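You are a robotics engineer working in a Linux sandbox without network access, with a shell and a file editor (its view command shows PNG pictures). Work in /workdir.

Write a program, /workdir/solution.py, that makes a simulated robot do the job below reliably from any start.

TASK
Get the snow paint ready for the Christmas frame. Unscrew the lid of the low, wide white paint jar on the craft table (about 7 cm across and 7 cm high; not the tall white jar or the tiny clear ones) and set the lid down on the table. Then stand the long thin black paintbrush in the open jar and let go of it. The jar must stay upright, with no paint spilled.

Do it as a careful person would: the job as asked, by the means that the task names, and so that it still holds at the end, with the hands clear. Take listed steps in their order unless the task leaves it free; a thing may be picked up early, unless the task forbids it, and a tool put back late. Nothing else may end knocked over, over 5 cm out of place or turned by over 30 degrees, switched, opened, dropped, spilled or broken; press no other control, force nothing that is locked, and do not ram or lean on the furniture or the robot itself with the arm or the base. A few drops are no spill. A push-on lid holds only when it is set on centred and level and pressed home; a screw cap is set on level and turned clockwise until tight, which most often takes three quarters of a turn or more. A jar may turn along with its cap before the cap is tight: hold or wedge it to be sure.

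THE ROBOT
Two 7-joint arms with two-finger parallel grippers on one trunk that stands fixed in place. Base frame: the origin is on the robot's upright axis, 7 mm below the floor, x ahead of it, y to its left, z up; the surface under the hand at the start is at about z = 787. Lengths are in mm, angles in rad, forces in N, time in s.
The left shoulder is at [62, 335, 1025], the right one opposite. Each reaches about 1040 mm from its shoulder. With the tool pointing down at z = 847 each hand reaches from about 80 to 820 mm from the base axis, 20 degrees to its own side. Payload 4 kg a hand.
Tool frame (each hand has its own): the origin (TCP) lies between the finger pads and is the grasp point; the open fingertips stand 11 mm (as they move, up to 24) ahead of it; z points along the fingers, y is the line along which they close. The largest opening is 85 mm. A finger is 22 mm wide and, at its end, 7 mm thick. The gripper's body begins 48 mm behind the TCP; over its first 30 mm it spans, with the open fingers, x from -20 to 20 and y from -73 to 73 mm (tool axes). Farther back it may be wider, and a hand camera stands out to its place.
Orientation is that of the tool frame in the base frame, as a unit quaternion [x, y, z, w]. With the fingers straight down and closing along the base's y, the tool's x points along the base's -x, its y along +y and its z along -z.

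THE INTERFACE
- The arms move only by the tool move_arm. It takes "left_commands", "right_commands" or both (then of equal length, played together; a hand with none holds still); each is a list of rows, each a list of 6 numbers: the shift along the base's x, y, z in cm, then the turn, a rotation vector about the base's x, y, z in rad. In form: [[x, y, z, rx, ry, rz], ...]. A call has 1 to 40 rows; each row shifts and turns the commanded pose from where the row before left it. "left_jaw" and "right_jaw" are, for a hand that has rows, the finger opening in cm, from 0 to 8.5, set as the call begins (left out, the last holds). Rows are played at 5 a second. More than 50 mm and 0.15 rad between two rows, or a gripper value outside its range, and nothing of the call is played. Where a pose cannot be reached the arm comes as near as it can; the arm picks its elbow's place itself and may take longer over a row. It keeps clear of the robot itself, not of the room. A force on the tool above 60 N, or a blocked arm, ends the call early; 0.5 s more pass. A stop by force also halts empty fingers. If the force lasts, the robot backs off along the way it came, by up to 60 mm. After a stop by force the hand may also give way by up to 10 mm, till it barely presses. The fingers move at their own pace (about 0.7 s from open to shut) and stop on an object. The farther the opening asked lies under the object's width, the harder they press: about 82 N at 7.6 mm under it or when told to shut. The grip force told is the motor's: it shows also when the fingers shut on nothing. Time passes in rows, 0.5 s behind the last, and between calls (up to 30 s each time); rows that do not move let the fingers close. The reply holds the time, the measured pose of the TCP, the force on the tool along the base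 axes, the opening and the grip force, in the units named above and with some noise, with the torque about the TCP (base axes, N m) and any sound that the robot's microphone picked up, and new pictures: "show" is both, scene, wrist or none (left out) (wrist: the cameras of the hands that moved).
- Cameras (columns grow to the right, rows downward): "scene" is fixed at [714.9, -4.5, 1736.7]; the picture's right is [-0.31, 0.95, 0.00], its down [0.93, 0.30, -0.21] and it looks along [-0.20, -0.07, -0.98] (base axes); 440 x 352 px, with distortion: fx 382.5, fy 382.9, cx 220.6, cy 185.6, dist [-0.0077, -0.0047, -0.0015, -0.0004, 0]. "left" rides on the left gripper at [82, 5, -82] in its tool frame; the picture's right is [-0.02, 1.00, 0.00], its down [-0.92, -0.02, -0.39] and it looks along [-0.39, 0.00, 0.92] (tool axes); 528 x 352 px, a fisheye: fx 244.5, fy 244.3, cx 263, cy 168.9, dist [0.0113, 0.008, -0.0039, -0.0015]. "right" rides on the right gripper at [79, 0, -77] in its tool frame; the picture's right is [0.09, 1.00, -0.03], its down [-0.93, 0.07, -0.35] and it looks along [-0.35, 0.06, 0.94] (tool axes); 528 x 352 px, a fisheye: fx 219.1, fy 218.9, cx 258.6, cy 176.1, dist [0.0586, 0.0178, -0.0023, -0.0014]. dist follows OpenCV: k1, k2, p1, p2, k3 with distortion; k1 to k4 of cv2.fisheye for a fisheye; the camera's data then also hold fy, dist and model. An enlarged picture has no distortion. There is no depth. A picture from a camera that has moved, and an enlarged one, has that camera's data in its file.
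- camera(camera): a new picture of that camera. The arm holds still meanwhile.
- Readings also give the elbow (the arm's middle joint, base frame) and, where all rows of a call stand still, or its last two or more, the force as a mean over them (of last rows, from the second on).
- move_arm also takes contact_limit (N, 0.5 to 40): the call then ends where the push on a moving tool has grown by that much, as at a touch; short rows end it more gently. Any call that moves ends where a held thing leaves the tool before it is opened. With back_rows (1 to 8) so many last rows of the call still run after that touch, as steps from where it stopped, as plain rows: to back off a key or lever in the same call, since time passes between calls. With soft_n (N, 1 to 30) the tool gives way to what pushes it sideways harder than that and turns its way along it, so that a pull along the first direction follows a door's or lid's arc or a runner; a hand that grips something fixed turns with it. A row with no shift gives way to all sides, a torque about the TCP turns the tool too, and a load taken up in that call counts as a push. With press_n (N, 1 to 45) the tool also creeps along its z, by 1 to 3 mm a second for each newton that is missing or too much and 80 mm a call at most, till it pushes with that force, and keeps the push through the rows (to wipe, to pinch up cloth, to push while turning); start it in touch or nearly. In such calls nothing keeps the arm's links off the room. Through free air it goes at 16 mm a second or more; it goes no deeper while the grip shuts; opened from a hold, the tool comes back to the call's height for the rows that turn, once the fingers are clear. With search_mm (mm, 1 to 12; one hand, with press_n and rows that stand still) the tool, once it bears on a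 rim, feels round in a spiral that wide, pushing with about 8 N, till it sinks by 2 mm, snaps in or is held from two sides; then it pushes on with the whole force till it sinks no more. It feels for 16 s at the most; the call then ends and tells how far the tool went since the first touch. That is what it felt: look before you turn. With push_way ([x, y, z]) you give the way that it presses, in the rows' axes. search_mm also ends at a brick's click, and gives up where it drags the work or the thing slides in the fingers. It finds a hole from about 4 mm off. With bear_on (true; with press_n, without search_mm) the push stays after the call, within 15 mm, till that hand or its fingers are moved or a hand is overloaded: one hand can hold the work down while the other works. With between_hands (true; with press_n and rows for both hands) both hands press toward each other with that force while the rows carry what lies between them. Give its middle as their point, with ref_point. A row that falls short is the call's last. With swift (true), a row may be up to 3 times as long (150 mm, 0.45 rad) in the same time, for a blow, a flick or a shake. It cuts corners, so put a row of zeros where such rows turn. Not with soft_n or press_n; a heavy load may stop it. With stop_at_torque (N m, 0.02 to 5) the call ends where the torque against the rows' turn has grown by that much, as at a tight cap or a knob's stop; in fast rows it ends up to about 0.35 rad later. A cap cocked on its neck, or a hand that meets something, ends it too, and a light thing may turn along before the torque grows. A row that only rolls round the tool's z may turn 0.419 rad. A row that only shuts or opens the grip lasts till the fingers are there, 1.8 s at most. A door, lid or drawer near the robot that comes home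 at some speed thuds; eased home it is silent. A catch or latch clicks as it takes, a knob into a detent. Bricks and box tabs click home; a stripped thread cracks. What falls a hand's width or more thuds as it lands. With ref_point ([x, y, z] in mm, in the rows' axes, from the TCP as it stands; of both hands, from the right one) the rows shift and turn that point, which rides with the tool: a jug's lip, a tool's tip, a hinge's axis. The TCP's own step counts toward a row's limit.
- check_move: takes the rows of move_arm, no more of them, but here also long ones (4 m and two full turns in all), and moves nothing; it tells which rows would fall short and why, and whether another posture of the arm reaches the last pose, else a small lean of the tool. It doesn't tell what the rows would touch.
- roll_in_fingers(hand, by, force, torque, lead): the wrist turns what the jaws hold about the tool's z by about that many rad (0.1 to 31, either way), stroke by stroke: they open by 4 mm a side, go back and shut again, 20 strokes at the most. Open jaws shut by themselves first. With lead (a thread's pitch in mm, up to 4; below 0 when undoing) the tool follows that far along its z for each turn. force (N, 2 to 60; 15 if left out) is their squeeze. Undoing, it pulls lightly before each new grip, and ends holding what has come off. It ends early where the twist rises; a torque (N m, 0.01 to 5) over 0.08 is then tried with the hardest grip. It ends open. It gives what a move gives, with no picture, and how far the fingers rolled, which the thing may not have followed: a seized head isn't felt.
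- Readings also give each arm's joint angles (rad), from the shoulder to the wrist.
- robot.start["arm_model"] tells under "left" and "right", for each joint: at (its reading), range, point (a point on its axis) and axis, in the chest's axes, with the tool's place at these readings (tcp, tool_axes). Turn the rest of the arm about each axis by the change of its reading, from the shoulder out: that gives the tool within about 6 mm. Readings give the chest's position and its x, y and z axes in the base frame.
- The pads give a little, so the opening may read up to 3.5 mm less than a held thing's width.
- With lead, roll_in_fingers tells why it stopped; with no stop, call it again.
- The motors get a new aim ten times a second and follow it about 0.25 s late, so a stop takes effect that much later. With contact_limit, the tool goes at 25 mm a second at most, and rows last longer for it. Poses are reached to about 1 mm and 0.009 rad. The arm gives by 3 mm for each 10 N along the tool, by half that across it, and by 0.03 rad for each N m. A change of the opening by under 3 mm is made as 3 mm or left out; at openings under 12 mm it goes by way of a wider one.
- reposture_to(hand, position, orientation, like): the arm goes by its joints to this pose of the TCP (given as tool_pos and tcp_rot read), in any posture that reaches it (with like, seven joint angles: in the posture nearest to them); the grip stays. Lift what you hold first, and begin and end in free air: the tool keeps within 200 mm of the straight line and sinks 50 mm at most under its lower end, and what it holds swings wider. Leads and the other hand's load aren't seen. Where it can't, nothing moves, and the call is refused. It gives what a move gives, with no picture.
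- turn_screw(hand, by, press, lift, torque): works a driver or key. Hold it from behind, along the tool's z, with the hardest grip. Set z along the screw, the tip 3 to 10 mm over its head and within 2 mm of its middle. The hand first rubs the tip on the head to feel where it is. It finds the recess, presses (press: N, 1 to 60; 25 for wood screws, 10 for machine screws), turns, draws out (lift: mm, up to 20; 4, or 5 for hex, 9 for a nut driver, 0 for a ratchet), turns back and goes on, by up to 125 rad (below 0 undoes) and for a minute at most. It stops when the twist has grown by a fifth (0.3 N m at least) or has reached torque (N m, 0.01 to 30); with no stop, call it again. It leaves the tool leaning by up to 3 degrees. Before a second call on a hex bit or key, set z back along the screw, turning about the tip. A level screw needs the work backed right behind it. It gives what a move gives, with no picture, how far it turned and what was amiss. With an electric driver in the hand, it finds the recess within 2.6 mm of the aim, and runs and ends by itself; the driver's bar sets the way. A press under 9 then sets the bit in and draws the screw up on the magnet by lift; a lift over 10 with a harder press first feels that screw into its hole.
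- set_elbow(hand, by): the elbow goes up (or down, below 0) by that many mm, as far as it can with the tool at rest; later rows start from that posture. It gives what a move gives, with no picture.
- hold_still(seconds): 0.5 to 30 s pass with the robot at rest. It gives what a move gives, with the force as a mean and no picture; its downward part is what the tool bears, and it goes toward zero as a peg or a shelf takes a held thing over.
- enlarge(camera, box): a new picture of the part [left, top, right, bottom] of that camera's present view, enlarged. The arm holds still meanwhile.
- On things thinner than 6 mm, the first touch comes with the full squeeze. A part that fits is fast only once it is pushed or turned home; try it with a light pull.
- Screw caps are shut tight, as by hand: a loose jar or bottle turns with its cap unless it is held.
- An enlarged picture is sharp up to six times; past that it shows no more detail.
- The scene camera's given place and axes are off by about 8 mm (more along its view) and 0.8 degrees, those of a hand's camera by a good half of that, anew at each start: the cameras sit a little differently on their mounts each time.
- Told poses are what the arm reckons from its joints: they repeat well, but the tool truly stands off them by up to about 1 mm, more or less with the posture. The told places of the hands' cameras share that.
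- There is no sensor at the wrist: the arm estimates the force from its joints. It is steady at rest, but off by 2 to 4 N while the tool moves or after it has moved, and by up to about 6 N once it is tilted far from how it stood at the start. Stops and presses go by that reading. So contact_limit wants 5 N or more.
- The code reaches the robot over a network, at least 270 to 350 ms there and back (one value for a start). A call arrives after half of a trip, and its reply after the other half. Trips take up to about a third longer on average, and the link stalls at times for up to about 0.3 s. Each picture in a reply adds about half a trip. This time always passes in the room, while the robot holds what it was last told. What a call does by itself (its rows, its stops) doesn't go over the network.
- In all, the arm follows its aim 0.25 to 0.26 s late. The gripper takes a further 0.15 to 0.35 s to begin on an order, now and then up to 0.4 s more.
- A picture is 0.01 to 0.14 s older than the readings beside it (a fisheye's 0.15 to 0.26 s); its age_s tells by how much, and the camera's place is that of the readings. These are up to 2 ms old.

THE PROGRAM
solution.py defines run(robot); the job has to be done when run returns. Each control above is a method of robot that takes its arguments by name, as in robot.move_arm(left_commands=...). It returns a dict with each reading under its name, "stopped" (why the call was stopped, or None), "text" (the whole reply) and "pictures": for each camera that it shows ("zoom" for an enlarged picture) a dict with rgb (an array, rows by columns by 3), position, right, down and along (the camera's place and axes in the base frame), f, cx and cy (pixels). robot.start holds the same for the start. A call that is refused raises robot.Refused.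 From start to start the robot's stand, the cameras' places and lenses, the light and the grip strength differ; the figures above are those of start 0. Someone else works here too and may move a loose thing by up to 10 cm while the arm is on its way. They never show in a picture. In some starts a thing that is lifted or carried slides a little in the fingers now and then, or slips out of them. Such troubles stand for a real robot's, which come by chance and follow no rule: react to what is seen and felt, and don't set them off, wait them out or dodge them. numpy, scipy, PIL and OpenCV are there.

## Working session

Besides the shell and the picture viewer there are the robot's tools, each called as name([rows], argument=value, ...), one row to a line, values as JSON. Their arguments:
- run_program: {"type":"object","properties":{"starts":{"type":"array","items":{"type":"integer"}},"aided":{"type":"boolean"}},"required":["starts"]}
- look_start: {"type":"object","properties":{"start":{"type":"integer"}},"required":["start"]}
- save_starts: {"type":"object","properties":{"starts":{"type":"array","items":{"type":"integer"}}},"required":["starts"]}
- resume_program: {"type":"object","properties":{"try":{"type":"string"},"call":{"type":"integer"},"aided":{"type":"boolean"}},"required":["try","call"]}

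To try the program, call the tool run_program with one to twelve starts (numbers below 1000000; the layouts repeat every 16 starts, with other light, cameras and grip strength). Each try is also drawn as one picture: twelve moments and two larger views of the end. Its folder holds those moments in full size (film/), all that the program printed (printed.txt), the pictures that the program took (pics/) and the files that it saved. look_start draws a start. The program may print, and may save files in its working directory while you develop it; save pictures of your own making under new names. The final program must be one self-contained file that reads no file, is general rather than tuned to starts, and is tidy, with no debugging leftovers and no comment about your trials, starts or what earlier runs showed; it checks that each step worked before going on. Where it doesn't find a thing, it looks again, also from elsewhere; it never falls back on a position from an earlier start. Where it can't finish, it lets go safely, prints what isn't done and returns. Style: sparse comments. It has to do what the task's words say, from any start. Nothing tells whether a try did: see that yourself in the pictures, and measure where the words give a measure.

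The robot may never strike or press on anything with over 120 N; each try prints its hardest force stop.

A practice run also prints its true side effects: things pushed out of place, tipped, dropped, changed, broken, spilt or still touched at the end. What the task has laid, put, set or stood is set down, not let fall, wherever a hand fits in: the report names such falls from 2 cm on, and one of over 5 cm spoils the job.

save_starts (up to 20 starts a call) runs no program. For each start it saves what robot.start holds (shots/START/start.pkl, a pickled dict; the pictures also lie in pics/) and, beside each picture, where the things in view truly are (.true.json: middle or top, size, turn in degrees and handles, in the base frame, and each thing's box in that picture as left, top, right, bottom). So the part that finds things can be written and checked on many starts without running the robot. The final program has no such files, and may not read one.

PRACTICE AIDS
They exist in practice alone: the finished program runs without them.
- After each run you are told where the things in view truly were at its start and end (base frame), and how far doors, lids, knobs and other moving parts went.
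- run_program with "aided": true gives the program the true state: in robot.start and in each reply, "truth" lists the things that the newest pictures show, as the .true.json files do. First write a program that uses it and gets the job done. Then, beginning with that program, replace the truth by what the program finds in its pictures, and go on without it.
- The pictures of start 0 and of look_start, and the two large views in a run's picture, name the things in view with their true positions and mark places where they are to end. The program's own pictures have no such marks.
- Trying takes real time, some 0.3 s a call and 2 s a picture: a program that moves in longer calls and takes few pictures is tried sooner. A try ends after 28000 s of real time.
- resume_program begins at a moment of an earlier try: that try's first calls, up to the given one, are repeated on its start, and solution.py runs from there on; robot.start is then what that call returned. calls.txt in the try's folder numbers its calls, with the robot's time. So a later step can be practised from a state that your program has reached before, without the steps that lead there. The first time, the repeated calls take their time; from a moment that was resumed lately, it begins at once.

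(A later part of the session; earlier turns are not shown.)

View /workdir/v/m.png

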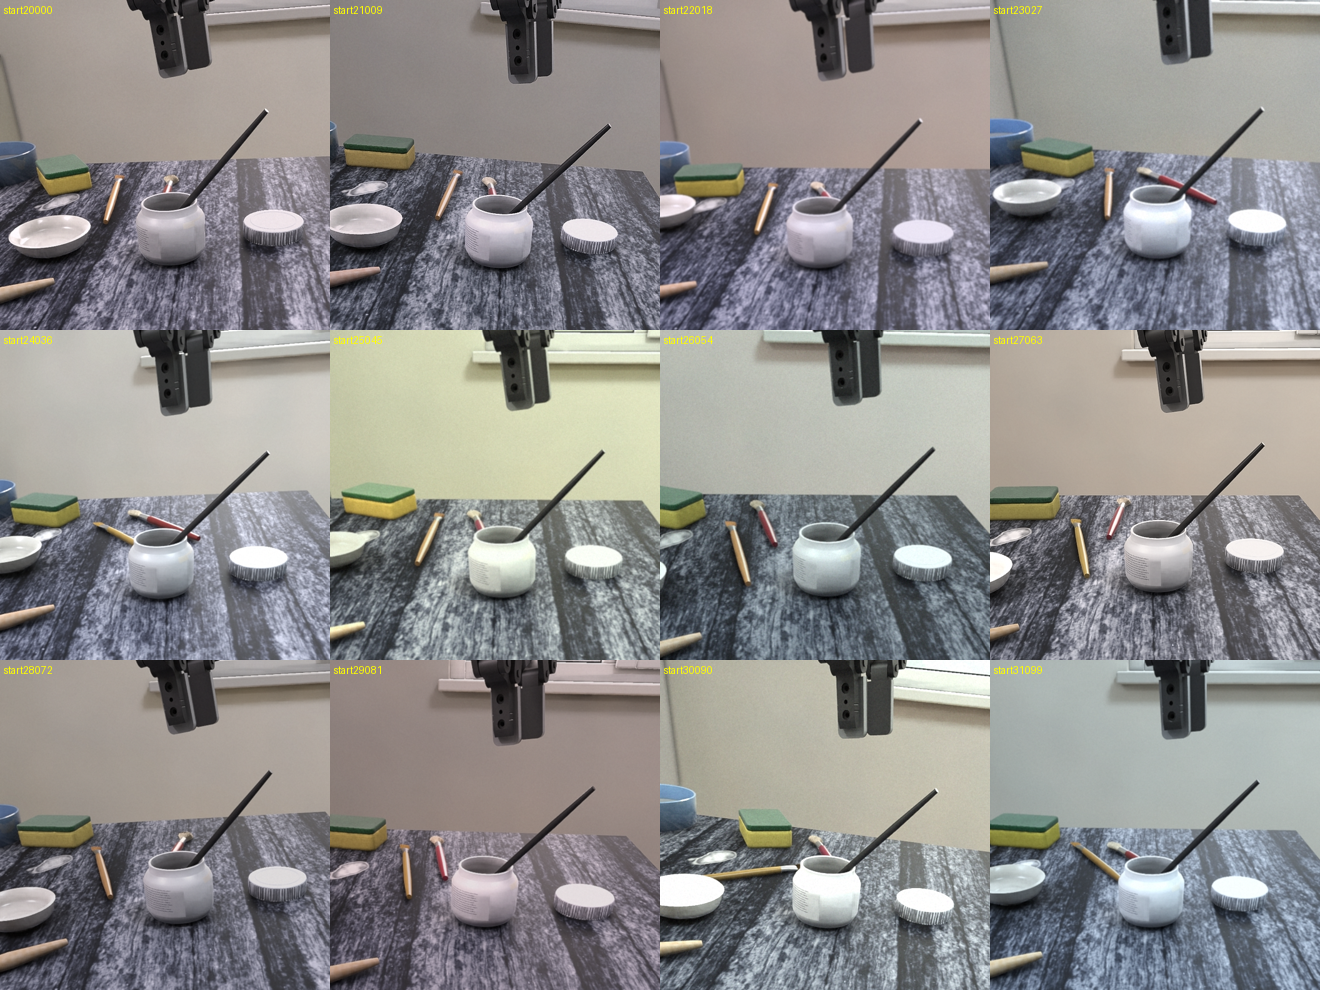

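run_program(starts=[32108,33117,34126,35135,412348,523453,634574,745695,856801,967911,178026,289141])

```text
start 32108: the program ran to its end; ended at 196 s after 100 calls; force stops 0; side effects: none; picture: runs/046_start32108/film.png
truly, at the start (base frame, mm): snow paint jar middle [613.0, -146.0, 800.0], turned -111.0 degrees; fine paintbrush middle [803.0, 17.0, 775.0], turned 18.0 degrees; snow paint jar lid middle [613.0, -146.0, 830.0], turned -111.0 degrees; soft dusting brush middle [665.0, -386.0, 777.0], turned -89.0 degrees; flat paintbrush middle [716.0, -286.0, 776.0], turned -55.0 degrees; small sorting dish middle [722.0, -167.0, 784.0], turned -67.0 degrees; sponge middle [782.0, -479.0, 788.0]; clear wrapper middle [741.0, 43.0, 777.0], its own corners [[707.0, 50.0, 772.0], [713.0, 25.0, 772.0], [774.0, 43.0, 772.0], [771.0, 58.0, 772.0]], 72% lying open
truly, at the end (base frame, mm): snow paint jar middle [613.0, -146.0, 800.0], turned -110.0 degrees; fine paintbrush middle [583.0, -132.0, 844.0], turned -25.0 degrees; fox card middle [718.0, 381.0, 773.0], turned -7.0 degrees; clear wrapper middle [741.0, 43.0, 777.0], its own corners [[707.0, 50.0, 772.0], [713.0, 25.0, 772.0], [774.0, 43.0, 772.0], [771.0, 58.0, 772.0]], 72% lying open; frosted paper sprig middle [785.0, 369.0, 772.0], turned 41.0 degrees; snow paint jar lid middle [502.0, -186.0, 780.0], turned -69.0 degrees; paper deer cutout middle [807.0, 349.0, 773.0], turned 19.0 degrees; Christmas frame middle [873.0, 183.0, 786.0], turned -91.0 degrees; paper leaf middle [839.0, 365.0, 773.0], turned -134.0 degrees; paper leaf sprig middle [868.0, 354.0, 772.0], turned -73.0 degrees; soft dusting brush middle [665.0, -386.0, 777.0], turned -89.0 degrees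; snow flake jar lid middle [888.0, 366.0, 778.0], turned -153.0 degrees; paste spatula middle [823.0, -42.0, 779.0], turned -151.0 degrees; flat paintbrush middle [716.0, -286.0, 776.0], turned -55.0 degrees; fox card middle [914.0, 369.0, 773.0], turned 65.0 degrees; paper leaf sprig middle [940.0, 344.0, 774.0], turned -164.0 degrees
Done: the lid lies on the table and the brush stands in the jar.

start 33117: the program ran to its end; ended at 186 s after 100 calls; force stops 0; side effects: none; picture: runs/046_start33117/film.png
truly, at the start (base frame, mm): snow paint jar middle [562.0, -90.0, 814.0], turned -87.0 degrees; fine paintbrush middle [764.0, 95.0, 789.0], turned 21.0 degrees; snow paint jar lid middle [562.0, -90.0, 844.0], turned -87.0 degrees; clear wrapper middle [701.0, 118.0, 791.0], its own corners [[667.0, 123.0, 786.0], [674.0, 99.0, 786.0], [734.0, 120.0, 786.0], [730.0, 135.0, 787.0]], 72% lying open; soft dusting brush middle [605.0, -251.0, 791.0], turned -104.0 degrees; fox card middle [673.0, 379.0, 787.0], turned -90.0 degrees
truly, at the end (base frame, mm): snow paint jar middle [563.0, -91.0, 814.0], turned -87.0 degrees; fine paintbrush middle [531.0, -82.0, 858.0], turned -17.0 degrees; fox card middle [673.0, 379.0, 787.0], turned -90.0 degrees; clear wrapper middle [701.0, 118.0, 791.0], its own corners [[667.0, 123.0, 786.0], [674.0, 99.0, 786.0], [734.0, 120.0, 786.0], [730.0, 135.0, 787.0]], 72% lying open; frosted paper sprig middle [728.0, 447.0, 786.0], turned 44.0 degrees; paper deer cutout middle [751.0, 427.0, 787.0], turned 22.0 degrees; snow paint jar lid middle [459.0, -147.0, 794.0], turned -46.0 degrees; soft dusting brush middle [605.0, -251.0, 791.0], turned -104.0 degrees; Christmas frame middle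 [826.0, 265.0, 800.0], turned -88.0 degrees; paper hat cutout middle [703.0, 525.0, 787.0], turned 100.0 degrees; paper leaf middle [778.0, 471.0, 787.0], turned -37.0 degrees; paper baubles cutout middle [753.0, 502.0, 788.0], turned -132.0 degrees; paper leaf sprig middle [812.0, 436.0, 786.0], turned -70.0 degrees; plywood sledge shape middle [738.0, 538.0, 789.0], turned 68.0 degrees; paste spatula middle [787.0, 37.0, 793.0], turned -148.0 degrees; paper poinsettia middle [741.0, 541.0, 786.0], turned 61.0 degrees
Done: the lid lies on the table and the brush stands in the jar.

start 34126: the program ran to its end; ended at 185 s after 100 calls; force stops 0; side effects: none; picture: runs/046_start34126/film.png
truly, at the start (base frame, mm): snow paint jar middle [621.0, -170.0, 804.0], turned -88.0 degrees; fine paintbrush middle [803.0, 22.0, 779.0], turned 19.0 degrees; snow paint jar lid middle [621.0, -170.0, 834.0], turned -88.0 degrees; soft dusting brush middle [624.0, -372.0, 781.0], turned -88.0 degrees; clear wrapper middle [741.0, 47.0, 781.0], its own corners [[707.0, 53.0, 776.0], [713.0, 29.0, 776.0], [774.0, 48.0, 776.0], [770.0, 63.0, 776.0]], 72% lying open; flat paintbrush middle [714.0, -349.0, 780.0], turned -97.0 degrees; paste spatula middle [824.0, -36.0, 783.0], turned -150.0 degrees; sponge middle [788.0, -458.0, 792.0]
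truly, at the end (base frame, mm): snow paint jar middle [620.0, -170.0, 804.0], turned -88.0 degrees; fine paintbrush middle [591.0, -156.0, 848.0], turned -27.0 degrees; clear wrapper middle [741.0, 47.0, 781.0], its own corners [[707.0, 53.0, 776.0], [713.0, 29.0, 776.0], [774.0, 48.0, 776.0], [770.0, 63.0, 776.0]], 72% lying open; snow paint jar lid middle [508.0, -203.0, 784.0], turned -46.0 degrees; fox card middle [736.0, 403.0, 776.0], turned 102.0 degrees; frosted paper sprig middle [779.0, 374.0, 776.0], turned 42.0 degrees; paper deer cutout middle [801.0, 354.0, 777.0], turned 20.0 degrees; Christmas frame middle [871.0, 189.0, 790.0], turned -90.0 degrees; paper leaf middle [833.0, 371.0, 776.0], turned -133.0 degrees; soft dusting brush middle [624.0, -372.0, 781.0], turned -88.0 degrees; paper leaf middle [830.0, 397.0, 777.0], turned -39.0 degrees; paste spatula middle [824.0, -36.0, 783.0], turned -150.0 degrees; paper baubles cutout middle [805.0, 429.0, 777.0], turned -134.0 degrees; paper leaf sprig middle [862.0, 361.0, 776.0], turned -72.0 degrees; snow flake jar lid middle [882.0, 372.0, 782.0], turned -152.0 degrees; paper poinsettia middle [886.0, 374.0, 776.0], turned -158.0 degrees
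Done: the lid lies on the table and the brush stands in the jar.

start 35135: the program ran to its end; ended at 191 s after 100 calls; force stops 0; side effects: none; picture: runs/046_start35135/film.png
truly, at the start (base frame, mm): snow paint jar middle [598.0, -105.0, 814.0], turned -111.0 degrees; fine paintbrush middle [778.0, 113.0, 789.0], turned 21.0 degrees; soft dusting brush middle [589.0, -228.0, 791.0], turned -127.0 degrees; snow paint jar lid middle [598.0, -105.0, 844.0], turned -111.0 degrees; flat paintbrush middle [676.0, -234.0, 790.0], turned -84.0 degrees; sponge middle [773.0, -334.0, 802.0]; clear wrapper middle [716.0, 136.0, 791.0], its own corners [[682.0, 142.0, 786.0], [688.0, 117.0, 786.0], [748.0, 138.0, 786.0], [745.0, 153.0, 786.0]], 72% lying open
truly, at the end (base frame, mm): snow paint jar middle [597.0, -106.0, 814.0], turned -112.0 degrees; fine paintbrush middle [567.0, -95.0, 857.0], turned -19.0 degrees; clear wrapper middle [716.0, 136.0, 791.0], its own corners [[682.0, 142.0, 786.0], [688.0, 117.0, 786.0], [748.0, 138.0, 786.0], [745.0, 153.0, 786.0]], 72% lying open; Christmas frame middle [841.0, 283.0, 800.0], turned -88.0 degrees; snow paint jar lid middle [490.0, -155.0, 793.0], turned -71.0 degrees; paper deer cutout middle [766.0, 446.0, 786.0], turned 21.0 degrees; soft dusting brush middle [589.0, -228.0, 791.0], turned -127.0 degrees; paste spatula middle [802.0, 56.0, 793.0], turned -149.0 degrees; flat paintbrush middle [676.0, -234.0, 790.0], turned -84.0 degrees; sponge middle [773.0, -334.0, 802.0]; small sorting dish middle [798.0, -88.0, 798.0], turned -122.0 degrees; holly leaf middle [949.0, 92.0, 788.0], turned -92.0 degrees; black star charm middle [993.0, 308.0, 788.0], turned 96.0 degrees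; snow flake jar middle [1000.0, 233.0, 805.0], turned -92.0 degrees
Done: the lid lies on the table and the brush stands in the jar.

start 412348: the program ran to its end; ended at 439 s after 217 calls; force stops 0; side effects: none; picture: runs/046_start412348/film.png
truly, at the start (base frame, mm): snow paint jar middle [613.0, -146.0, 800.0], turned -111.0 degrees; fine paintbrush middle [803.0, 17.0, 775.0], turned 18.0 degrees; snow paint jar lid middle [613.0, -146.0, 830.0], turned -111.0 degrees; clear wrapper middle [741.0, 43.0, 777.0], its own corners [[707.0, 50.0, 772.0], [713.0, 25.0, 772.0], [774.0, 43.0, 772.0], [771.0, 58.0, 772.0]], 72% lying open; soft dusting brush middle [665.0, -386.0, 777.0], turned -89.0 degrees; small sorting dish middle [722.0, -167.0, 784.0], turned -67.0 degrees
truly, at the end (base frame, mm): snow paint jar middle [600.0, -141.0, 800.0], turned -102.0 degrees; fine paintbrush middle [488.0, -107.0, 775.0], turned -42.0 degrees; fox card middle [718.0, 381.0, 773.0], turned -7.0 degrees; clear wrapper middle [741.0, 43.0, 777.0], its own corners [[707.0, 50.0, 772.0], [713.0, 25.0, 772.0], [774.0, 43.0, 772.0], [771.0, 58.0, 772.0]], 72% lying open; snow paint jar lid middle [504.0, -188.0, 780.0], turned -70.0 degrees; frosted paper sprig middle [785.0, 369.0, 772.0], turned 41.0 degrees; paper deer cutout middle [807.0, 349.0, 773.0], turned 19.0 degrees; Christmas frame middle [873.0, 183.0, 786.0], turned -91.0 degrees; paper hat cutout middle [764.0, 449.0, 773.0], turned 97.0 degrees; paper leaf middle [839.0, 365.0, 773.0], turned -134.0 degrees; paper leaf middle [836.0, 391.0, 773.0], turned -40.0 degrees; paper baubles cutout middle [813.0, 424.0, 773.0], turned -135.0 degrees; paper leaf sprig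 middle [868.0, 354.0, 772.0], turned -73.0 degrees; plywood sledge shape middle [800.0, 460.0, 774.0], turned 65.0 degrees; soft dusting brush middle [665.0, -386.0, 777.0], turned -89.0 degrees; paper poinsettia middle [803.0, 463.0, 772.0], turned 58.0 degrees
Not done: stand the brush in the jar (the brush is not to be seen).

start 523453: the program ran to its end; ended at 183 s after 100 calls; force stops 0; side effects: none; picture: runs/046_start523453/film.png
truly, at the start (base frame, mm): snow paint jar middle [562.0, -90.0, 814.0], turned -87.0 degrees; fine paintbrush middle [764.0, 95.0, 789.0], turned 21.0 degrees; snow paint jar lid middle [562.0, -90.0, 844.0], turned -87.0 degrees; soft dusting brush middle [605.0, -251.0, 791.0], turned -104.0 degrees; flat paintbrush middle [686.0, -209.0, 791.0], turned -81.0 degrees; clear wrapper middle [701.0, 118.0, 791.0], its own corners [[667.0, 123.0, 786.0], [674.0, 99.0, 786.0], [734.0, 120.0, 786.0], [730.0, 135.0, 787.0]], 72% lying open
truly, at the end (base frame, mm): snow paint jar middle [562.0, -90.0, 814.0], turned -87.0 degrees; fine paintbrush middle [531.0, -82.0, 858.0], turned -16.0 degrees; fox card middle [673.0, 379.0, 787.0], turned -90.0 degrees; clear wrapper middle [701.0, 118.0, 791.0], its own corners [[667.0, 123.0, 786.0], [674.0, 99.0, 786.0], [734.0, 120.0, 786.0], [730.0, 135.0, 787.0]], 72% lying open; frosted paper sprig middle [728.0, 447.0, 786.0], turned 44.0 degrees; paper deer cutout middle [751.0, 427.0, 787.0], turned 22.0 degrees; snow paint jar lid middle [459.0, -145.0, 794.0], turned -46.0 degrees; soft dusting brush middle [605.0, -251.0, 791.0], turned -104.0 degrees; Christmas frame middle [826.0, 265.0, 800.0], turned -88.0 degrees; paste spatula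 middle [787.0, 37.0, 793.0], turned -148.0 degrees; flat paintbrush middle [686.0, -209.0, 791.0], turned -81.0 degrees; sponge middle [729.0, -373.0, 802.0]
Done: the lid lies on the table and the brush stands in the jar.

start 634574: the program ran to its end; ended at 189 s after 100 calls; force stops 0; side effects: none; picture: runs/046_start634574/film.png
truly, at the start (base frame, mm): snow paint jar middle [621.0, -170.0, 804.0], turned -88.0 degrees; fine paintbrush middle [803.0, 22.0, 779.0], turned 19.0 degrees; snow paint jar lid middle [621.0, -170.0, 834.0], turned -88.0 degrees; soft dusting brush middle [624.0, -372.0, 781.0], turned -88.0 degrees; flat paintbrush middle [714.0, -349.0, 780.0], turned -97.0 degrees
truly, at the end (base frame, mm): snow paint jar middle [620.0, -170.0, 804.0], turned -87.0 degrees; fine paintbrush middle [590.0, -157.0, 848.0], turned -26.0 degrees; clear wrapper middle [741.0, 47.0, 781.0], its own corners [[707.0, 53.0, 776.0], [713.0, 29.0, 776.0], [774.0, 48.0, 776.0], [770.0, 63.0, 776.0]], 72% lying open; snow paint jar lid middle [509.0, -206.0, 784.0], turned -46.0 degrees; fox card middle [736.0, 403.0, 776.0], turned 102.0 degrees; frosted paper sprig middle [779.0, 374.0, 776.0], turned 42.0 degrees; paper deer cutout middle [801.0, 354.0, 777.0], turned 20.0 degrees; Christmas frame middle [871.0, 189.0, 790.0], turned -90.0 degrees; soft dusting brush middle [624.0, -372.0, 781.0], turned -88.0 degrees; paper hat cutout middle [756.0, 453.0, 777.0], turned 98.0 degrees; paper leaf middle [830.0, 397.0, 777.0], turned -39.0 degrees; paste spatula middle [824.0, -36.0, 783.0], turned -150.0 degrees; paper baubles cutout middle [805.0, 429.0, 777.0], turned -134.0 degrees; paper leaf sprig middle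 [862.0, 361.0, 776.0], turned -72.0 degrees; plywood sledge shape middle [792.0, 465.0, 778.0], turned 66.0 degrees; paper snowball cutout middle [825.0, 440.0, 776.0], turned 8.0 degrees
Done: the lid lies on the table and the brush stands in the jar.

start 745695: the program ran to its end; ended at 188 s after 100 calls; force stops 0; side effects: none; picture: runs/046_start745695/film.png
truly, at the start (base frame, mm): snow paint jar middle [598.0, -105.0, 814.0], turned -111.0 degrees; fine paintbrush middle [778.0, 113.0, 789.0], turned 21.0 degrees; snow paint jar lid middle [598.0, -105.0, 844.0], turned -111.0 degrees; soft dusting brush middle [589.0, -228.0, 791.0], turned -127.0 degrees; clear wrapper middle [716.0, 136.0, 791.0], its own corners [[682.0, 142.0, 786.0], [688.0, 117.0, 786.0], [748.0, 138.0, 786.0], [745.0, 153.0, 786.0]], 72% lying open
truly, at the end (base frame, mm): snow paint jar middle [598.0, -106.0, 814.0], turned -111.0 degrees; fine paintbrush middle [567.0, -96.0, 857.0], turned -20.0 degrees; clear wrapper middle [716.0, 136.0, 791.0], its own corners [[682.0, 142.0, 786.0], [688.0, 117.0, 786.0], [748.0, 138.0, 786.0], [745.0, 153.0, 786.0]], 72% lying open; snow paint jar lid middle [493.0, -155.0, 793.0], turned -68.0 degrees; Christmas frame middle [841.0, 283.0, 800.0], turned -88.0 degrees; paper deer cutout middle [766.0, 446.0, 786.0], turned 21.0 degrees; frosted paper sprig middle [743.0, 465.0, 786.0], turned 44.0 degrees; soft dusting brush middle [589.0, -228.0, 791.0], turned -127.0 degrees; fox card middle [729.0, 485.0, 786.0], turned 127.0 degrees; paste spatula middle [802.0, 56.0, 793.0], turned -149.0 degrees; paper leaf middle [797.0, 462.0, 786.0], turned -131.0 degrees; paper hat cutout middle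 [718.0, 543.0, 786.0], turned 100.0 degrees; paper leaf middle [793.0, 489.0, 786.0], turned -37.0 degrees; paper leaf sprig middle [827.0, 454.0, 786.0], turned -70.0 degrees; paper baubles cutout middle [768.0, 521.0, 787.0], turned -132.0 degrees; flat paintbrush middle [676.0, -234.0, 790.0], turned -84.0 degrees
Done: the lid lies on the table and the brush stands in the jar.

start 856801: the program ran to its end; ended at 196 s after 100 calls; force stops 0; side effects: none; picture: runs/046_start856801/film.png
truly, at the start (base frame, mm): snow paint jar middle [565.0, -51.0, 799.0], turned -100.0 degrees; fine paintbrush middle [749.0, 135.0, 774.0], turned 25.0 degrees; soft dusting brush middle [587.0, -210.0, 776.0], turned -79.0 degrees; snow paint jar lid middle [565.0, -51.0, 829.0], turned -100.0 degrees; flat paintbrush middle [650.0, -226.0, 775.0], turned -88.0 degrees; small sorting dish middle [709.0, -59.0, 784.0], turned -39.0 degrees; clear wrapper middle [685.0, 154.0, 776.0], its own corners [[651.0, 157.0, 771.0], [660.0, 133.0, 771.0], [718.0, 158.0, 771.0], [713.0, 173.0, 771.0]], 72% lying open; sponge middle [778.0, -340.0, 787.0]; paste spatula middle [777.0, 80.0, 778.0], turned -144.0 degrees; fox card middle [599.0, 470.0, 771.0], turned -4.0 degrees
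truly, at the end (base frame, mm): snow paint jar middle [565.0, -51.0, 799.0], turned -100.0 degrees; fine paintbrush middle [533.0, -44.0, 842.0], turned -13.0 degrees; fox card middle [599.0, 470.0, 771.0], turned -4.0 degrees; clear wrapper middle [685.0, 154.0, 776.0], its own corners [[651.0, 157.0, 771.0], [660.0, 133.0, 771.0], [718.0, 158.0, 771.0], [713.0, 173.0, 771.0]], 72% lying open; frosted paper sprig middle [690.0, 484.0, 771.0], turned 48.0 degrees; paper deer cutout middle [714.0, 466.0, 771.0], turned 26.0 degrees; Christmas frame middle [800.0, 309.0, 785.0], turned -84.0 degrees; soft dusting brush middle [587.0, -210.0, 776.0], turned -79.0 degrees; snow paint jar lid middle [465.0, -111.0, 778.0], turned -59.0 degrees; flat paintbrush middle [650.0, -226.0, 775.0], turned -88.0 degrees; paste spatula middle [777.0, 80.0, 778.0], turned -144.0 degrees; sponge middle [778.0, -340.0, 787.0]; small sorting dish middle [709.0, -59.0, 784.0], turned -39.0 degrees; black star charm middle [950.0, 345.0, 773.0], turned 100.0 degrees; snow flake jar middle [962.0, 271.0, 790.0], turned -88.0 degrees; holly leaf middle [922.0, 126.0, 773.0], turned -88.0 degrees
Done: the lid lies on the table and the brush stands in the jar.

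start 967911: the program ran to its end; ended at 195 s after 100 calls; force stops 0; side effects: none; picture: runs/046_start967911/film.png
truly, at the start (base frame, mm): snow paint jar middle [574.0, -53.0, 815.0], turned -81.0 degrees; fine paintbrush middle [762.0, 177.0, 790.0], turned 25.0 degrees; snow paint jar lid middle [574.0, -53.0, 845.0], turned -81.0 degrees; clear wrapper middle [698.0, 196.0, 792.0], its own corners [[664.0, 198.0, 787.0], [672.0, 175.0, 787.0], [731.0, 200.0, 787.0], [726.0, 214.0, 788.0]], 72% lying open; soft dusting brush middle [644.0, -252.0, 792.0], turned -89.0 degrees; flat paintbrush middle [675.0, -146.0, 792.0], turned -74.0 degrees; paste spatula middle [790.0, 121.0, 794.0], turned -145.0 degrees; Christmas frame middle [812.0, 351.0, 801.0], turned -84.0 degrees
truly, at the end (base frame, mm): snow paint jar middle [572.0, -53.0, 815.0], turned -82.0 degrees; fine paintbrush middle [541.0, -46.0, 859.0], turned -14.0 degrees; clear wrapper middle [698.0, 196.0, 792.0], its own corners [[664.0, 198.0, 787.0], [672.0, 175.0, 787.0], [731.0, 200.0, 787.0], [726.0, 214.0, 788.0]], 72% lying open; paper deer cutout middle [726.0, 508.0, 788.0], turned 26.0 degrees; fox card middle [673.0, 547.0, 788.0], turned -35.0 degrees; Christmas frame middle [812.0, 351.0, 801.0], turned -84.0 degrees; frosted paper sprig middle [702.0, 525.0, 787.0], turned 48.0 degrees; snow paint jar lid middle [477.0, -118.0, 795.0], turned -40.0 degrees; paste spatula middle [790.0, 121.0, 794.0], turned -145.0 degrees; soft dusting brush middle [644.0, -252.0, 792.0], turned -89.0 degrees; flat paintbrush middle [675.0, -146.0, 792.0], turned -74.0 degrees; sponge middle [785.0, -273.0, 803.0]; small sorting dish middle [762.0, -24.0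, 800.0], turned -129.0 degrees; holly leaf middle [934.0, 168.0, 789.0], turned -88.0 degrees; black star charm middle [962.0, 388.0, 789.0], turned 100.0 degrees; snow flake jar middle [975.0, 313.0, 807.0], turned -88.0 degrees
Done: the lid lies on the table and the brush stands in the jar.

start 178026: the program ran to its end; ended at 194 s after 104 calls; force stops 0; side effects: none; picture: runs/046_start178026/film.png
truly, at the start (base frame, mm): snow paint jar middle [660.0, -124.0, 799.0], turned -94.0 degrees; fine paintbrush middle [852.0, 82.0, 773.0], turned 18.0 degrees; snow paint jar lid middle [660.0, -124.0, 829.0], turned -94.0 degrees; soft dusting brush middle [676.0, -314.0, 776.0], turned -71.0 degrees
truly, at the end (base frame, mm): snow paint jar middle [659.0, -124.0, 799.0], turned -97.0 degrees; fine paintbrush middle [629.0, -112.0, 842.0], turned -24.0 degrees; clear wrapper middle [790.0, 108.0, 776.0], its own corners [[756.0, 115.0, 770.0], [762.0, 90.0, 770.0], [823.0, 108.0, 770.0], [820.0, 123.0, 771.0]], 72% lying open; snow paint jar lid middle [549.0, -165.0, 778.0], turned -55.0 degrees; paper deer cutout middle [855.0, 414.0, 771.0], turned 19.0 degrees; frosted paper sprig middle [834.0, 434.0, 770.0], turned 41.0 degrees; Christmas frame middle [922.0, 248.0, 785.0], turned -91.0 degrees; fox card middle [802.0, 475.0, 771.0], turned -24.0 degrees; paste spatula middle [872.0, 23.0, 777.0], turned -151.0 degrees; soft dusting brush middle [676.0, -314.0, 776.0], turned -71.0 degrees; paper hat cutout middle [812.0, 514.0, 771.0], turned 97.0 degrees; paper baubles cutout middle [861.0, 489.0, 772.0], turned -135.0 degrees; paper leaf sprig middle [917.0, 420.0, 771.0], turned -73.0 degrees; plywood sledge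 shape middle [848.0, 525.0, 773.0], turned 65.0 degrees; snow flake jar lid middle [937.0, 431.0, 777.0], turned -153.0 degrees; paper snowball cutout middle [881.0, 500.0, 771.0], turned 7.0 degrees
Done: the lid lies on the table and the brush stands in the jar.

start 289141: the program ran to its end; ended at 187 s after 100 calls; force stops 0; side effects: none; picture: runs/046_start289141/film.png
truly, at the start (base frame, mm): snow paint jar middle [577.0, -66.0, 806.0], turned -89.0 degrees; fine paintbrush middle [774.0, 149.0, 781.0], turned 24.0 degrees; snow paint jar lid middle [577.0, -66.0, 836.0], turned -89.0 degrees; soft dusting brush middle [616.0, -233.0, 783.0], turned -75.0 degrees; clear wrapper middle [710.0, 169.0, 783.0], its own corners [[676.0, 172.0, 778.0], [684.0, 148.0, 778.0], [742.0, 172.0, 778.0], [738.0, 187.0, 778.0]], 72% lying open
truly, at the end (base frame, mm): snow paint jar middle [577.0, -67.0, 806.0], turned -89.0 degrees; fine paintbrush middle [545.0, -59.0, 849.0], turned -15.0 degrees; clear wrapper middle [710.0, 169.0, 783.0], its own corners [[676.0, 172.0, 778.0], [684.0, 148.0, 778.0], [742.0, 172.0, 778.0], [738.0, 187.0, 778.0]], 72% lying open; Christmas frame middle [828.0, 321.0, 792.0], turned -85.0 degrees; snow paint jar lid middle [474.0, -123.0, 786.0], turned -46.0 degrees; soft dusting brush middle [616.0, -233.0, 783.0], turned -75.0 degrees; paste spatula middle [800.0, 92.0, 785.0], turned -146.0 degrees; flat paintbrush middle [683.0, -212.0, 782.0], turned -88.0 degrees; sponge middle [784.0, -331.0, 794.0]; holly leaf middle [946.0, 136.0, 780.0], turned -89.0 degrees; small sorting dish middle [781.0, -125.0, 790.0], turned -47.0 degrees; snow flake jar middle [989.0, 280.0, 798.0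], turned -89.0 degrees
Done: the lid lies on the table and the brush stands in the jar.
```

```bash
cd /workdir && cat > dev/seq.sh <<'E'
#!/bin/bash
for r in "$@"; do awk '{printf "%s", ($1%10==0?"("$1")":"") (substr($4,1,2)=="mo"?"m":(substr($4,1,2)=="ca"?"c":(substr($4,1,2)=="en"?"e":"["substr($4,1,5)"]")))}' /workdir/runs/$r/calls.txt; echo; done
E
chmod +x dev/seq.sh; dev/seq.sh 046_start412348 046_start178026; ls runs/046_start412348/pics/*.png | xargs -n1 basename | sed 's/.png//' | tail -n +24 | tr '\n' ' '
```

```text
ccc[repos]m[repos]mcc(10)cecemmmcec(20)emccemmmmm(30)mmmmmmmmmm(40)mmmmmmmmmc(50)cmmmmmmmmc(60)ccce[check]mcemc(70)mmmmcmmmce(80)cecemmcece(90)mcececccce(100)cmccccecec(110)ecececemcc(120)ccecececem(130)ccccececec(140)e[check][repos]mmcemcm(150)mmmcmmmcec(160)ececmmcccc(170)ecececemcc(180)ccecececem(190)ccccececec(200)emccccecec(210)ecececem
ccc[repos]m[repos]mcc(10)cecemmmcec(20)emccemmmmm(30)mmmmmmmmmm(40)mmmmmmmmmm(50)mmmccmmmmm(60)mmmcccce[check]m(70)cemcmmmmcm(80)mmcececemm(90)cecemmmcec(100)ececm
077_right 078_scene 079_zoom 082_right 083_zoom 085_right 092_right 097_left 098_zoom 099_right 100_zoom 101_left 102_zoom 106_left 107_zoom 108_right 109_zoom 111_left 112_zoom 113_right 114_zoom 115_scene 116_left 117_right 118_left 119_zoom 120_right 123_scene 124_left 125_right 126_scene 127_zoom 128_scene 129_zoom 130_scene 131_zoom 132_right 134_zoom 135_right 136_zoom 137_right 138_zoom 140_scene 141_left 142_right 143_scene 144_zoom 145_scene 146_zoom 147_scene 148_zoom 149_right 150_zoom 153_scene 154_left 155_right 156_scene 157_zoom 158_scene 159_zoom 160_scene 161_zoom 162_right 163_zoom 169_right 170_zoom 172_right 178_right 182_left 183_zoom 184_right 185_zoom 186_left 188_zoom 189_right 192_scene 193_left 194_right 195_scene 196_zoom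 197_scene 198_zoom 199_scene 200_zoom 201_right 202_zoom 204_scene 205_left 206_right 207_scene 208_zoom 209_scene 210_zoom 211_scene 212_zoom 213_right 214_zoom 216_scene 217_left 218_right 219_scene 220_zoom 221_scene 222_zoom 223_scene 224_zoom 225_right 226_zoom 228_scene 229_left 230_right 231_scene 232_zoom 233_scene 234_zoom 235_scene 236_zoom 237_right 238_zoom 239_right 240_zoom 241_right 242_zoom 
```

View /workdir/runs/046_start412348/film.png

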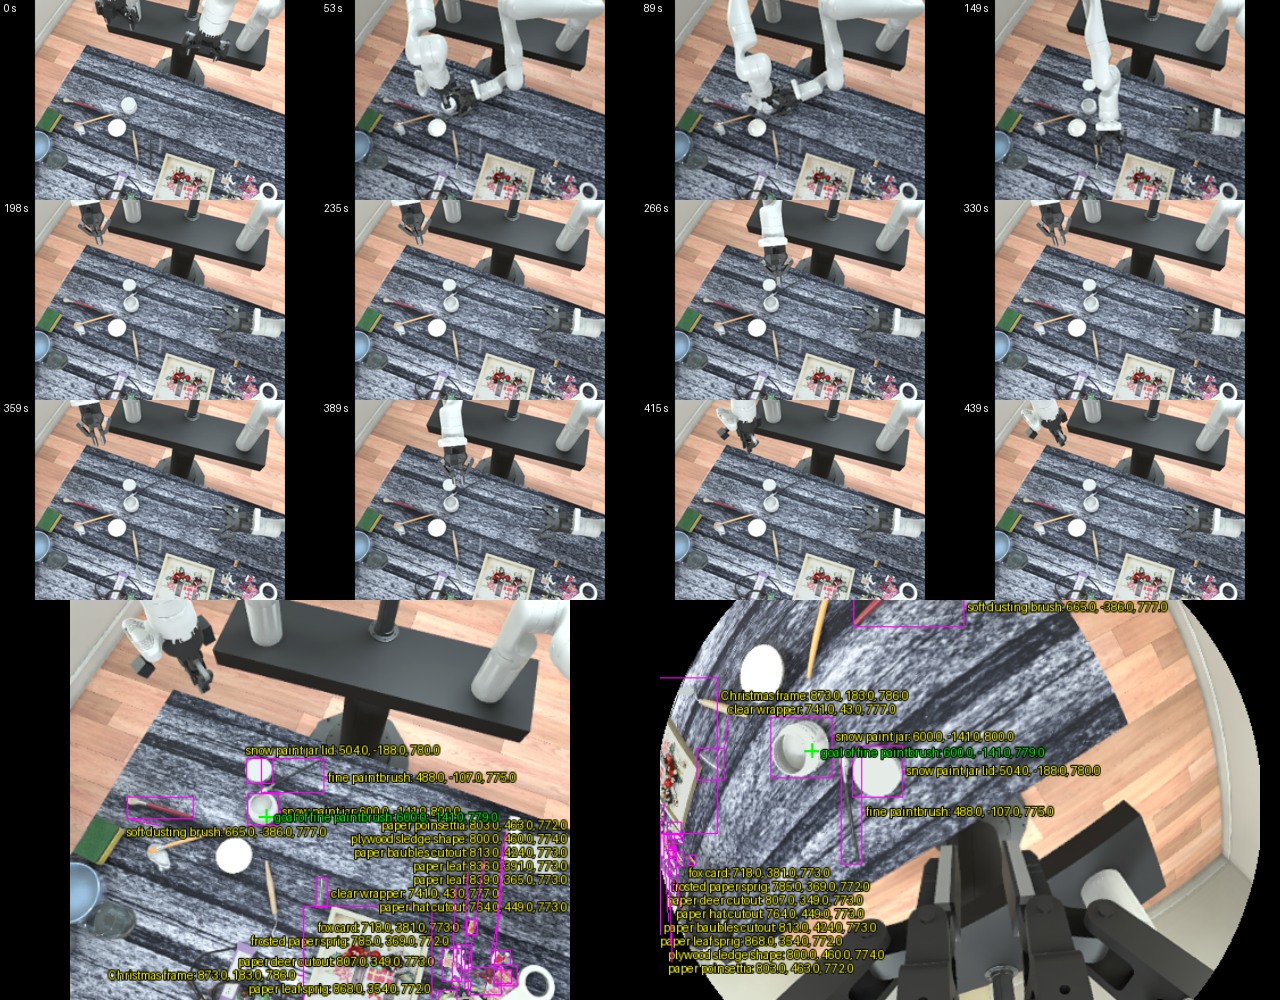

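```bash
cd /workdir && cat > dev/mont.py <<'E'
import sys,glob
from PIL import Image, ImageDraw
d=f'/workdir/runs/{sys.argv[1]}/pics/'
ns=sys.argv[2].split(',')
S=380; C=4
im=Image.new('RGB',(C*S,(len(ns)+C-1)//C*S))
for i,n in enumerate(ns):
    f=glob.glob(d+'%03d_*.png'%int(n))[0]
    p=Image.open(f).convert('RGB')
    if p.width>p.height: p=p.crop(((p.width-p.height)//2,0,(p.width+p.height)//2,p.height))
    p=p.resize((S,S)); ImageDraw.Draw(p).text((4,4),f.split('/')[-1],fill=(255,255,0)); im.paste(p,(i%C*S,i//C*S))
im.save('/workdir/v/m.png')
E
python3 dev/mont.py 046_start412348 102,107,109,119,163,170,178,188,202,214,226,238
```

```text
(no output)
```

View /workdir/v/m.png

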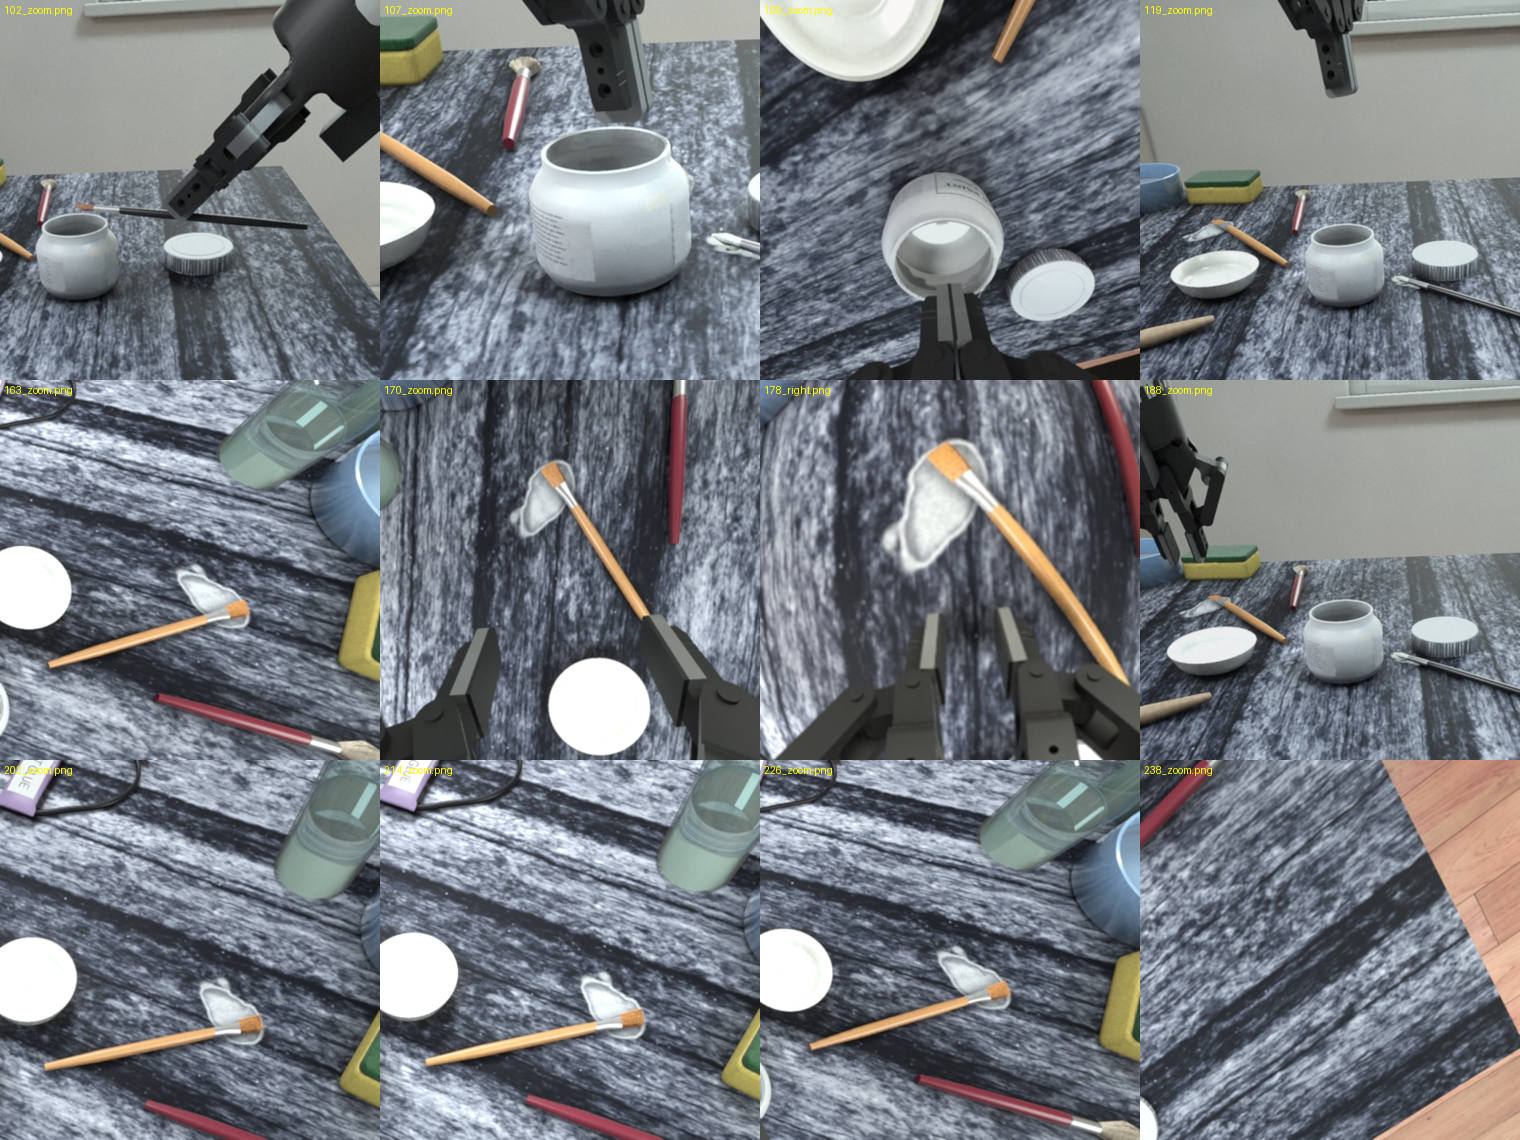

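```bash
cd /workdir && cat > solution.py <<'E'
def run(robot):
    s = robot.start
    print({k: s[k] for k in s if k.startswith("right") and k.endswith(("tool_pos", "rot", "opening", "force")) or k in ("time", "stopped")})
    robot.enlarge(camera="left", box=[170, 40, 370, 240])
E
sed -n '84,87p' runs/046_start412348/calls.txt; cat runs/046_start412348/pics/102_zoom.json | head -c 600; ls dev
```

```text
84 173.7 s move_arm
85 176.5 s move_arm
86 176.9 s camera
87 177.4 s enlarge
{"position": [575.0, 284.1, 985.2], "right": [-0.9985, 0.0244, -0.0499], "down": [0.0551, 0.5514, -0.8324], "along": [0.0072, -0.8338, -0.552], "f": 748.3, "cx": 169.2, "cy": 487.7, "age_s": 0.23}base.py
build.py
cal.pkl
cal2.py
cfg.py
creep.py
data.py
e1.py
e2.py
e3.py
e4.py
e5.py
e6.py
e7.py
endure.py
faults.py
inject.py
lib.py
mont.py
phantom.py
pv.py
q.sh
seq.sh
slide.py
snap.py
spy.py
sub.py
sum.sh
t_brush.py
t_cal.py
t_feat.py
t_find.py
t_fp.py
t_free.py
t_held.py
t_lean.py
t_part.py
t_parts.py
t_prof.py
t_round.py
t_strip.py
t_wet.py
t_wet2.py
tr.sh
```

resume_program(try="046_start412348", call=84)

```text
start 412348: the program ran to its end; ended at 174 s after 1 calls; force stops 0; side effects: brush is still touched; picture: runs/047_start412348/film.png
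truly, at the start (base frame, mm): snow paint jar middle [613.0, -146.0, 800.0], turned -111.0 degrees; fine paintbrush middle [803.0, 17.0, 775.0], turned 18.0 degrees; snow paint jar lid middle [613.0, -146.0, 830.0], turned -111.0 degrees; clear wrapper middle [741.0, 43.0, 777.0], its own corners [[707.0, 50.0, 772.0], [713.0, 25.0, 772.0], [774.0, 43.0, 772.0], [771.0, 58.0, 772.0]], 72% lying open; soft dusting brush middle [665.0, -386.0, 777.0], turned -89.0 degrees; small sorting dish middle [722.0, -167.0, 784.0], turned -67.0 degrees
truly, at the end (base frame, mm): snow paint jar middle [613.0, -148.0, 800.0], turned -108.0 degrees; fine paintbrush middle [565.0, -126.0, 879.0], turned -24.0 degrees; snow paint jar lid middle [504.0, -188.0, 780.0], turned -70.0 degrees; small sorting dish middle [722.0, -167.0, 784.0], turned -67.0 degrees; fox card middle [718.0, 381.0, 773.0], turned -7.0 degrees; flat paintbrush middle [716.0, -286.0, 776.0], turned -55.0 degrees; paste spatula middle [823.0, -42.0, 779.0], turned -151.0 degrees; clear wrapper middle [741.0, 43.0, 777.0], its own corners [[707.0, 50.0, 772.0], [713.0, 25.0, 772.0], [774.0, 43.0, 772.0], [771.0, 58.0, 772.0]], 72% lying open; frosted paper sprig middle [785.0, 369.0, 772.0], turned 41.0 degrees; paper deer cutout middle [807.0, 349.0, 773.0], turned 19.0 degrees; soft dusting brush middle [665.0, -386.0, 777.0], turned -89.0 degrees; Christmas frame middle [873.0, 183.0, 786.0], turned -91.0 degrees; paper hat cutout middle [764.0, 449.0, 773.0], turned 97.0 degrees; paper leaf middle [839.0, 365.0, 773.0], turned -134.0 degrees; paper leaf middle [836.0, 391.0, 773.0], turned -40.0 degrees; paper baubles cutout middle [813.0, 424.0, 773.0], turned -135.0 degrees
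{'stopped': None, 'time': 173.7, 'right_tool_pos': [575.3, -131.0, 903.5], 'right_tcp_rot': [0.975, -0.209, -0.068, -0.015], 'right_contact_force': [-0.1, 1.7, 0.9], 'right_opening': 6.4, 'right_grasp_force': 46.8}
```

resume_program(try="046_start412348", call=85)

```text
start 412348: the program ran to its end; ended at 177 s after 1 calls; force stops 0; side effects: brush is still touched; picture: runs/048_start412348/film.png
truly, at the start (base frame, mm): snow paint jar middle [613.0, -146.0, 800.0], turned -111.0 degrees; fine paintbrush middle [803.0, 17.0, 775.0], turned 18.0 degrees; snow paint jar lid middle [613.0, -146.0, 830.0], turned -111.0 degrees; clear wrapper middle [741.0, 43.0, 777.0], its own corners [[707.0, 50.0, 772.0], [713.0, 25.0, 772.0], [774.0, 43.0, 772.0], [771.0, 58.0, 772.0]], 72% lying open; soft dusting brush middle [665.0, -386.0, 777.0], turned -89.0 degrees; small sorting dish middle [722.0, -167.0, 784.0], turned -67.0 degrees
truly, at the end (base frame, mm): snow paint jar middle [613.0, -148.0, 800.0], turned -108.0 degrees; fine paintbrush middle [583.0, -136.0, 845.0], turned -25.0 degrees; snow paint jar lid middle [504.0, -188.0, 780.0], turned -70.0 degrees; small sorting dish middle [722.0, -167.0, 784.0], turned -67.0 degrees; flat paintbrush middle [716.0, -286.0, 776.0], turned -55.0 degrees; paste spatula middle [823.0, -42.0, 779.0], turned -151.0 degrees; fox card middle [718.0, 381.0, 773.0], turned -7.0 degrees; clear wrapper middle [741.0, 43.0, 777.0], its own corners [[707.0, 50.0, 772.0], [713.0, 25.0, 772.0], [774.0, 43.0, 772.0], [771.0, 58.0, 772.0]], 72% lying open; frosted paper sprig middle [785.0, 369.0, 772.0], turned 41.0 degrees; soft dusting brush middle [665.0, -386.0, 777.0], turned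 -89.0 degrees; paper deer cutout middle [807.0, 349.0, 773.0], turned 19.0 degrees; Christmas frame middle [873.0, 183.0, 786.0], turned -91.0 degrees; paper hat cutout middle [764.0, 449.0, 773.0], turned 97.0 degrees; paper leaf middle [839.0, 365.0, 773.0], turned -134.0 degrees; paper leaf middle [836.0, 391.0, 773.0], turned -40.0 degrees; paper baubles cutout middle [813.0, 424.0, 773.0], turned -135.0 degrees
{'stopped': None, 'time': 176.4, 'right_tool_pos': [592.9, -139.4, 866.9], 'right_tcp_rot': [0.976, -0.21, -0.063, -0.012], 'right_contact_force': [0.1, 0.1, 1.4], 'right_opening': 6.4, 'right_grasp_force': 47.2}
```

```bash
cd /workdir && cp /tmp/final_v45.py solution.py && md5sum solution.py
```

```text
2f3ecc3ad6bb0d0094ca994fceb48281  solution.py
```

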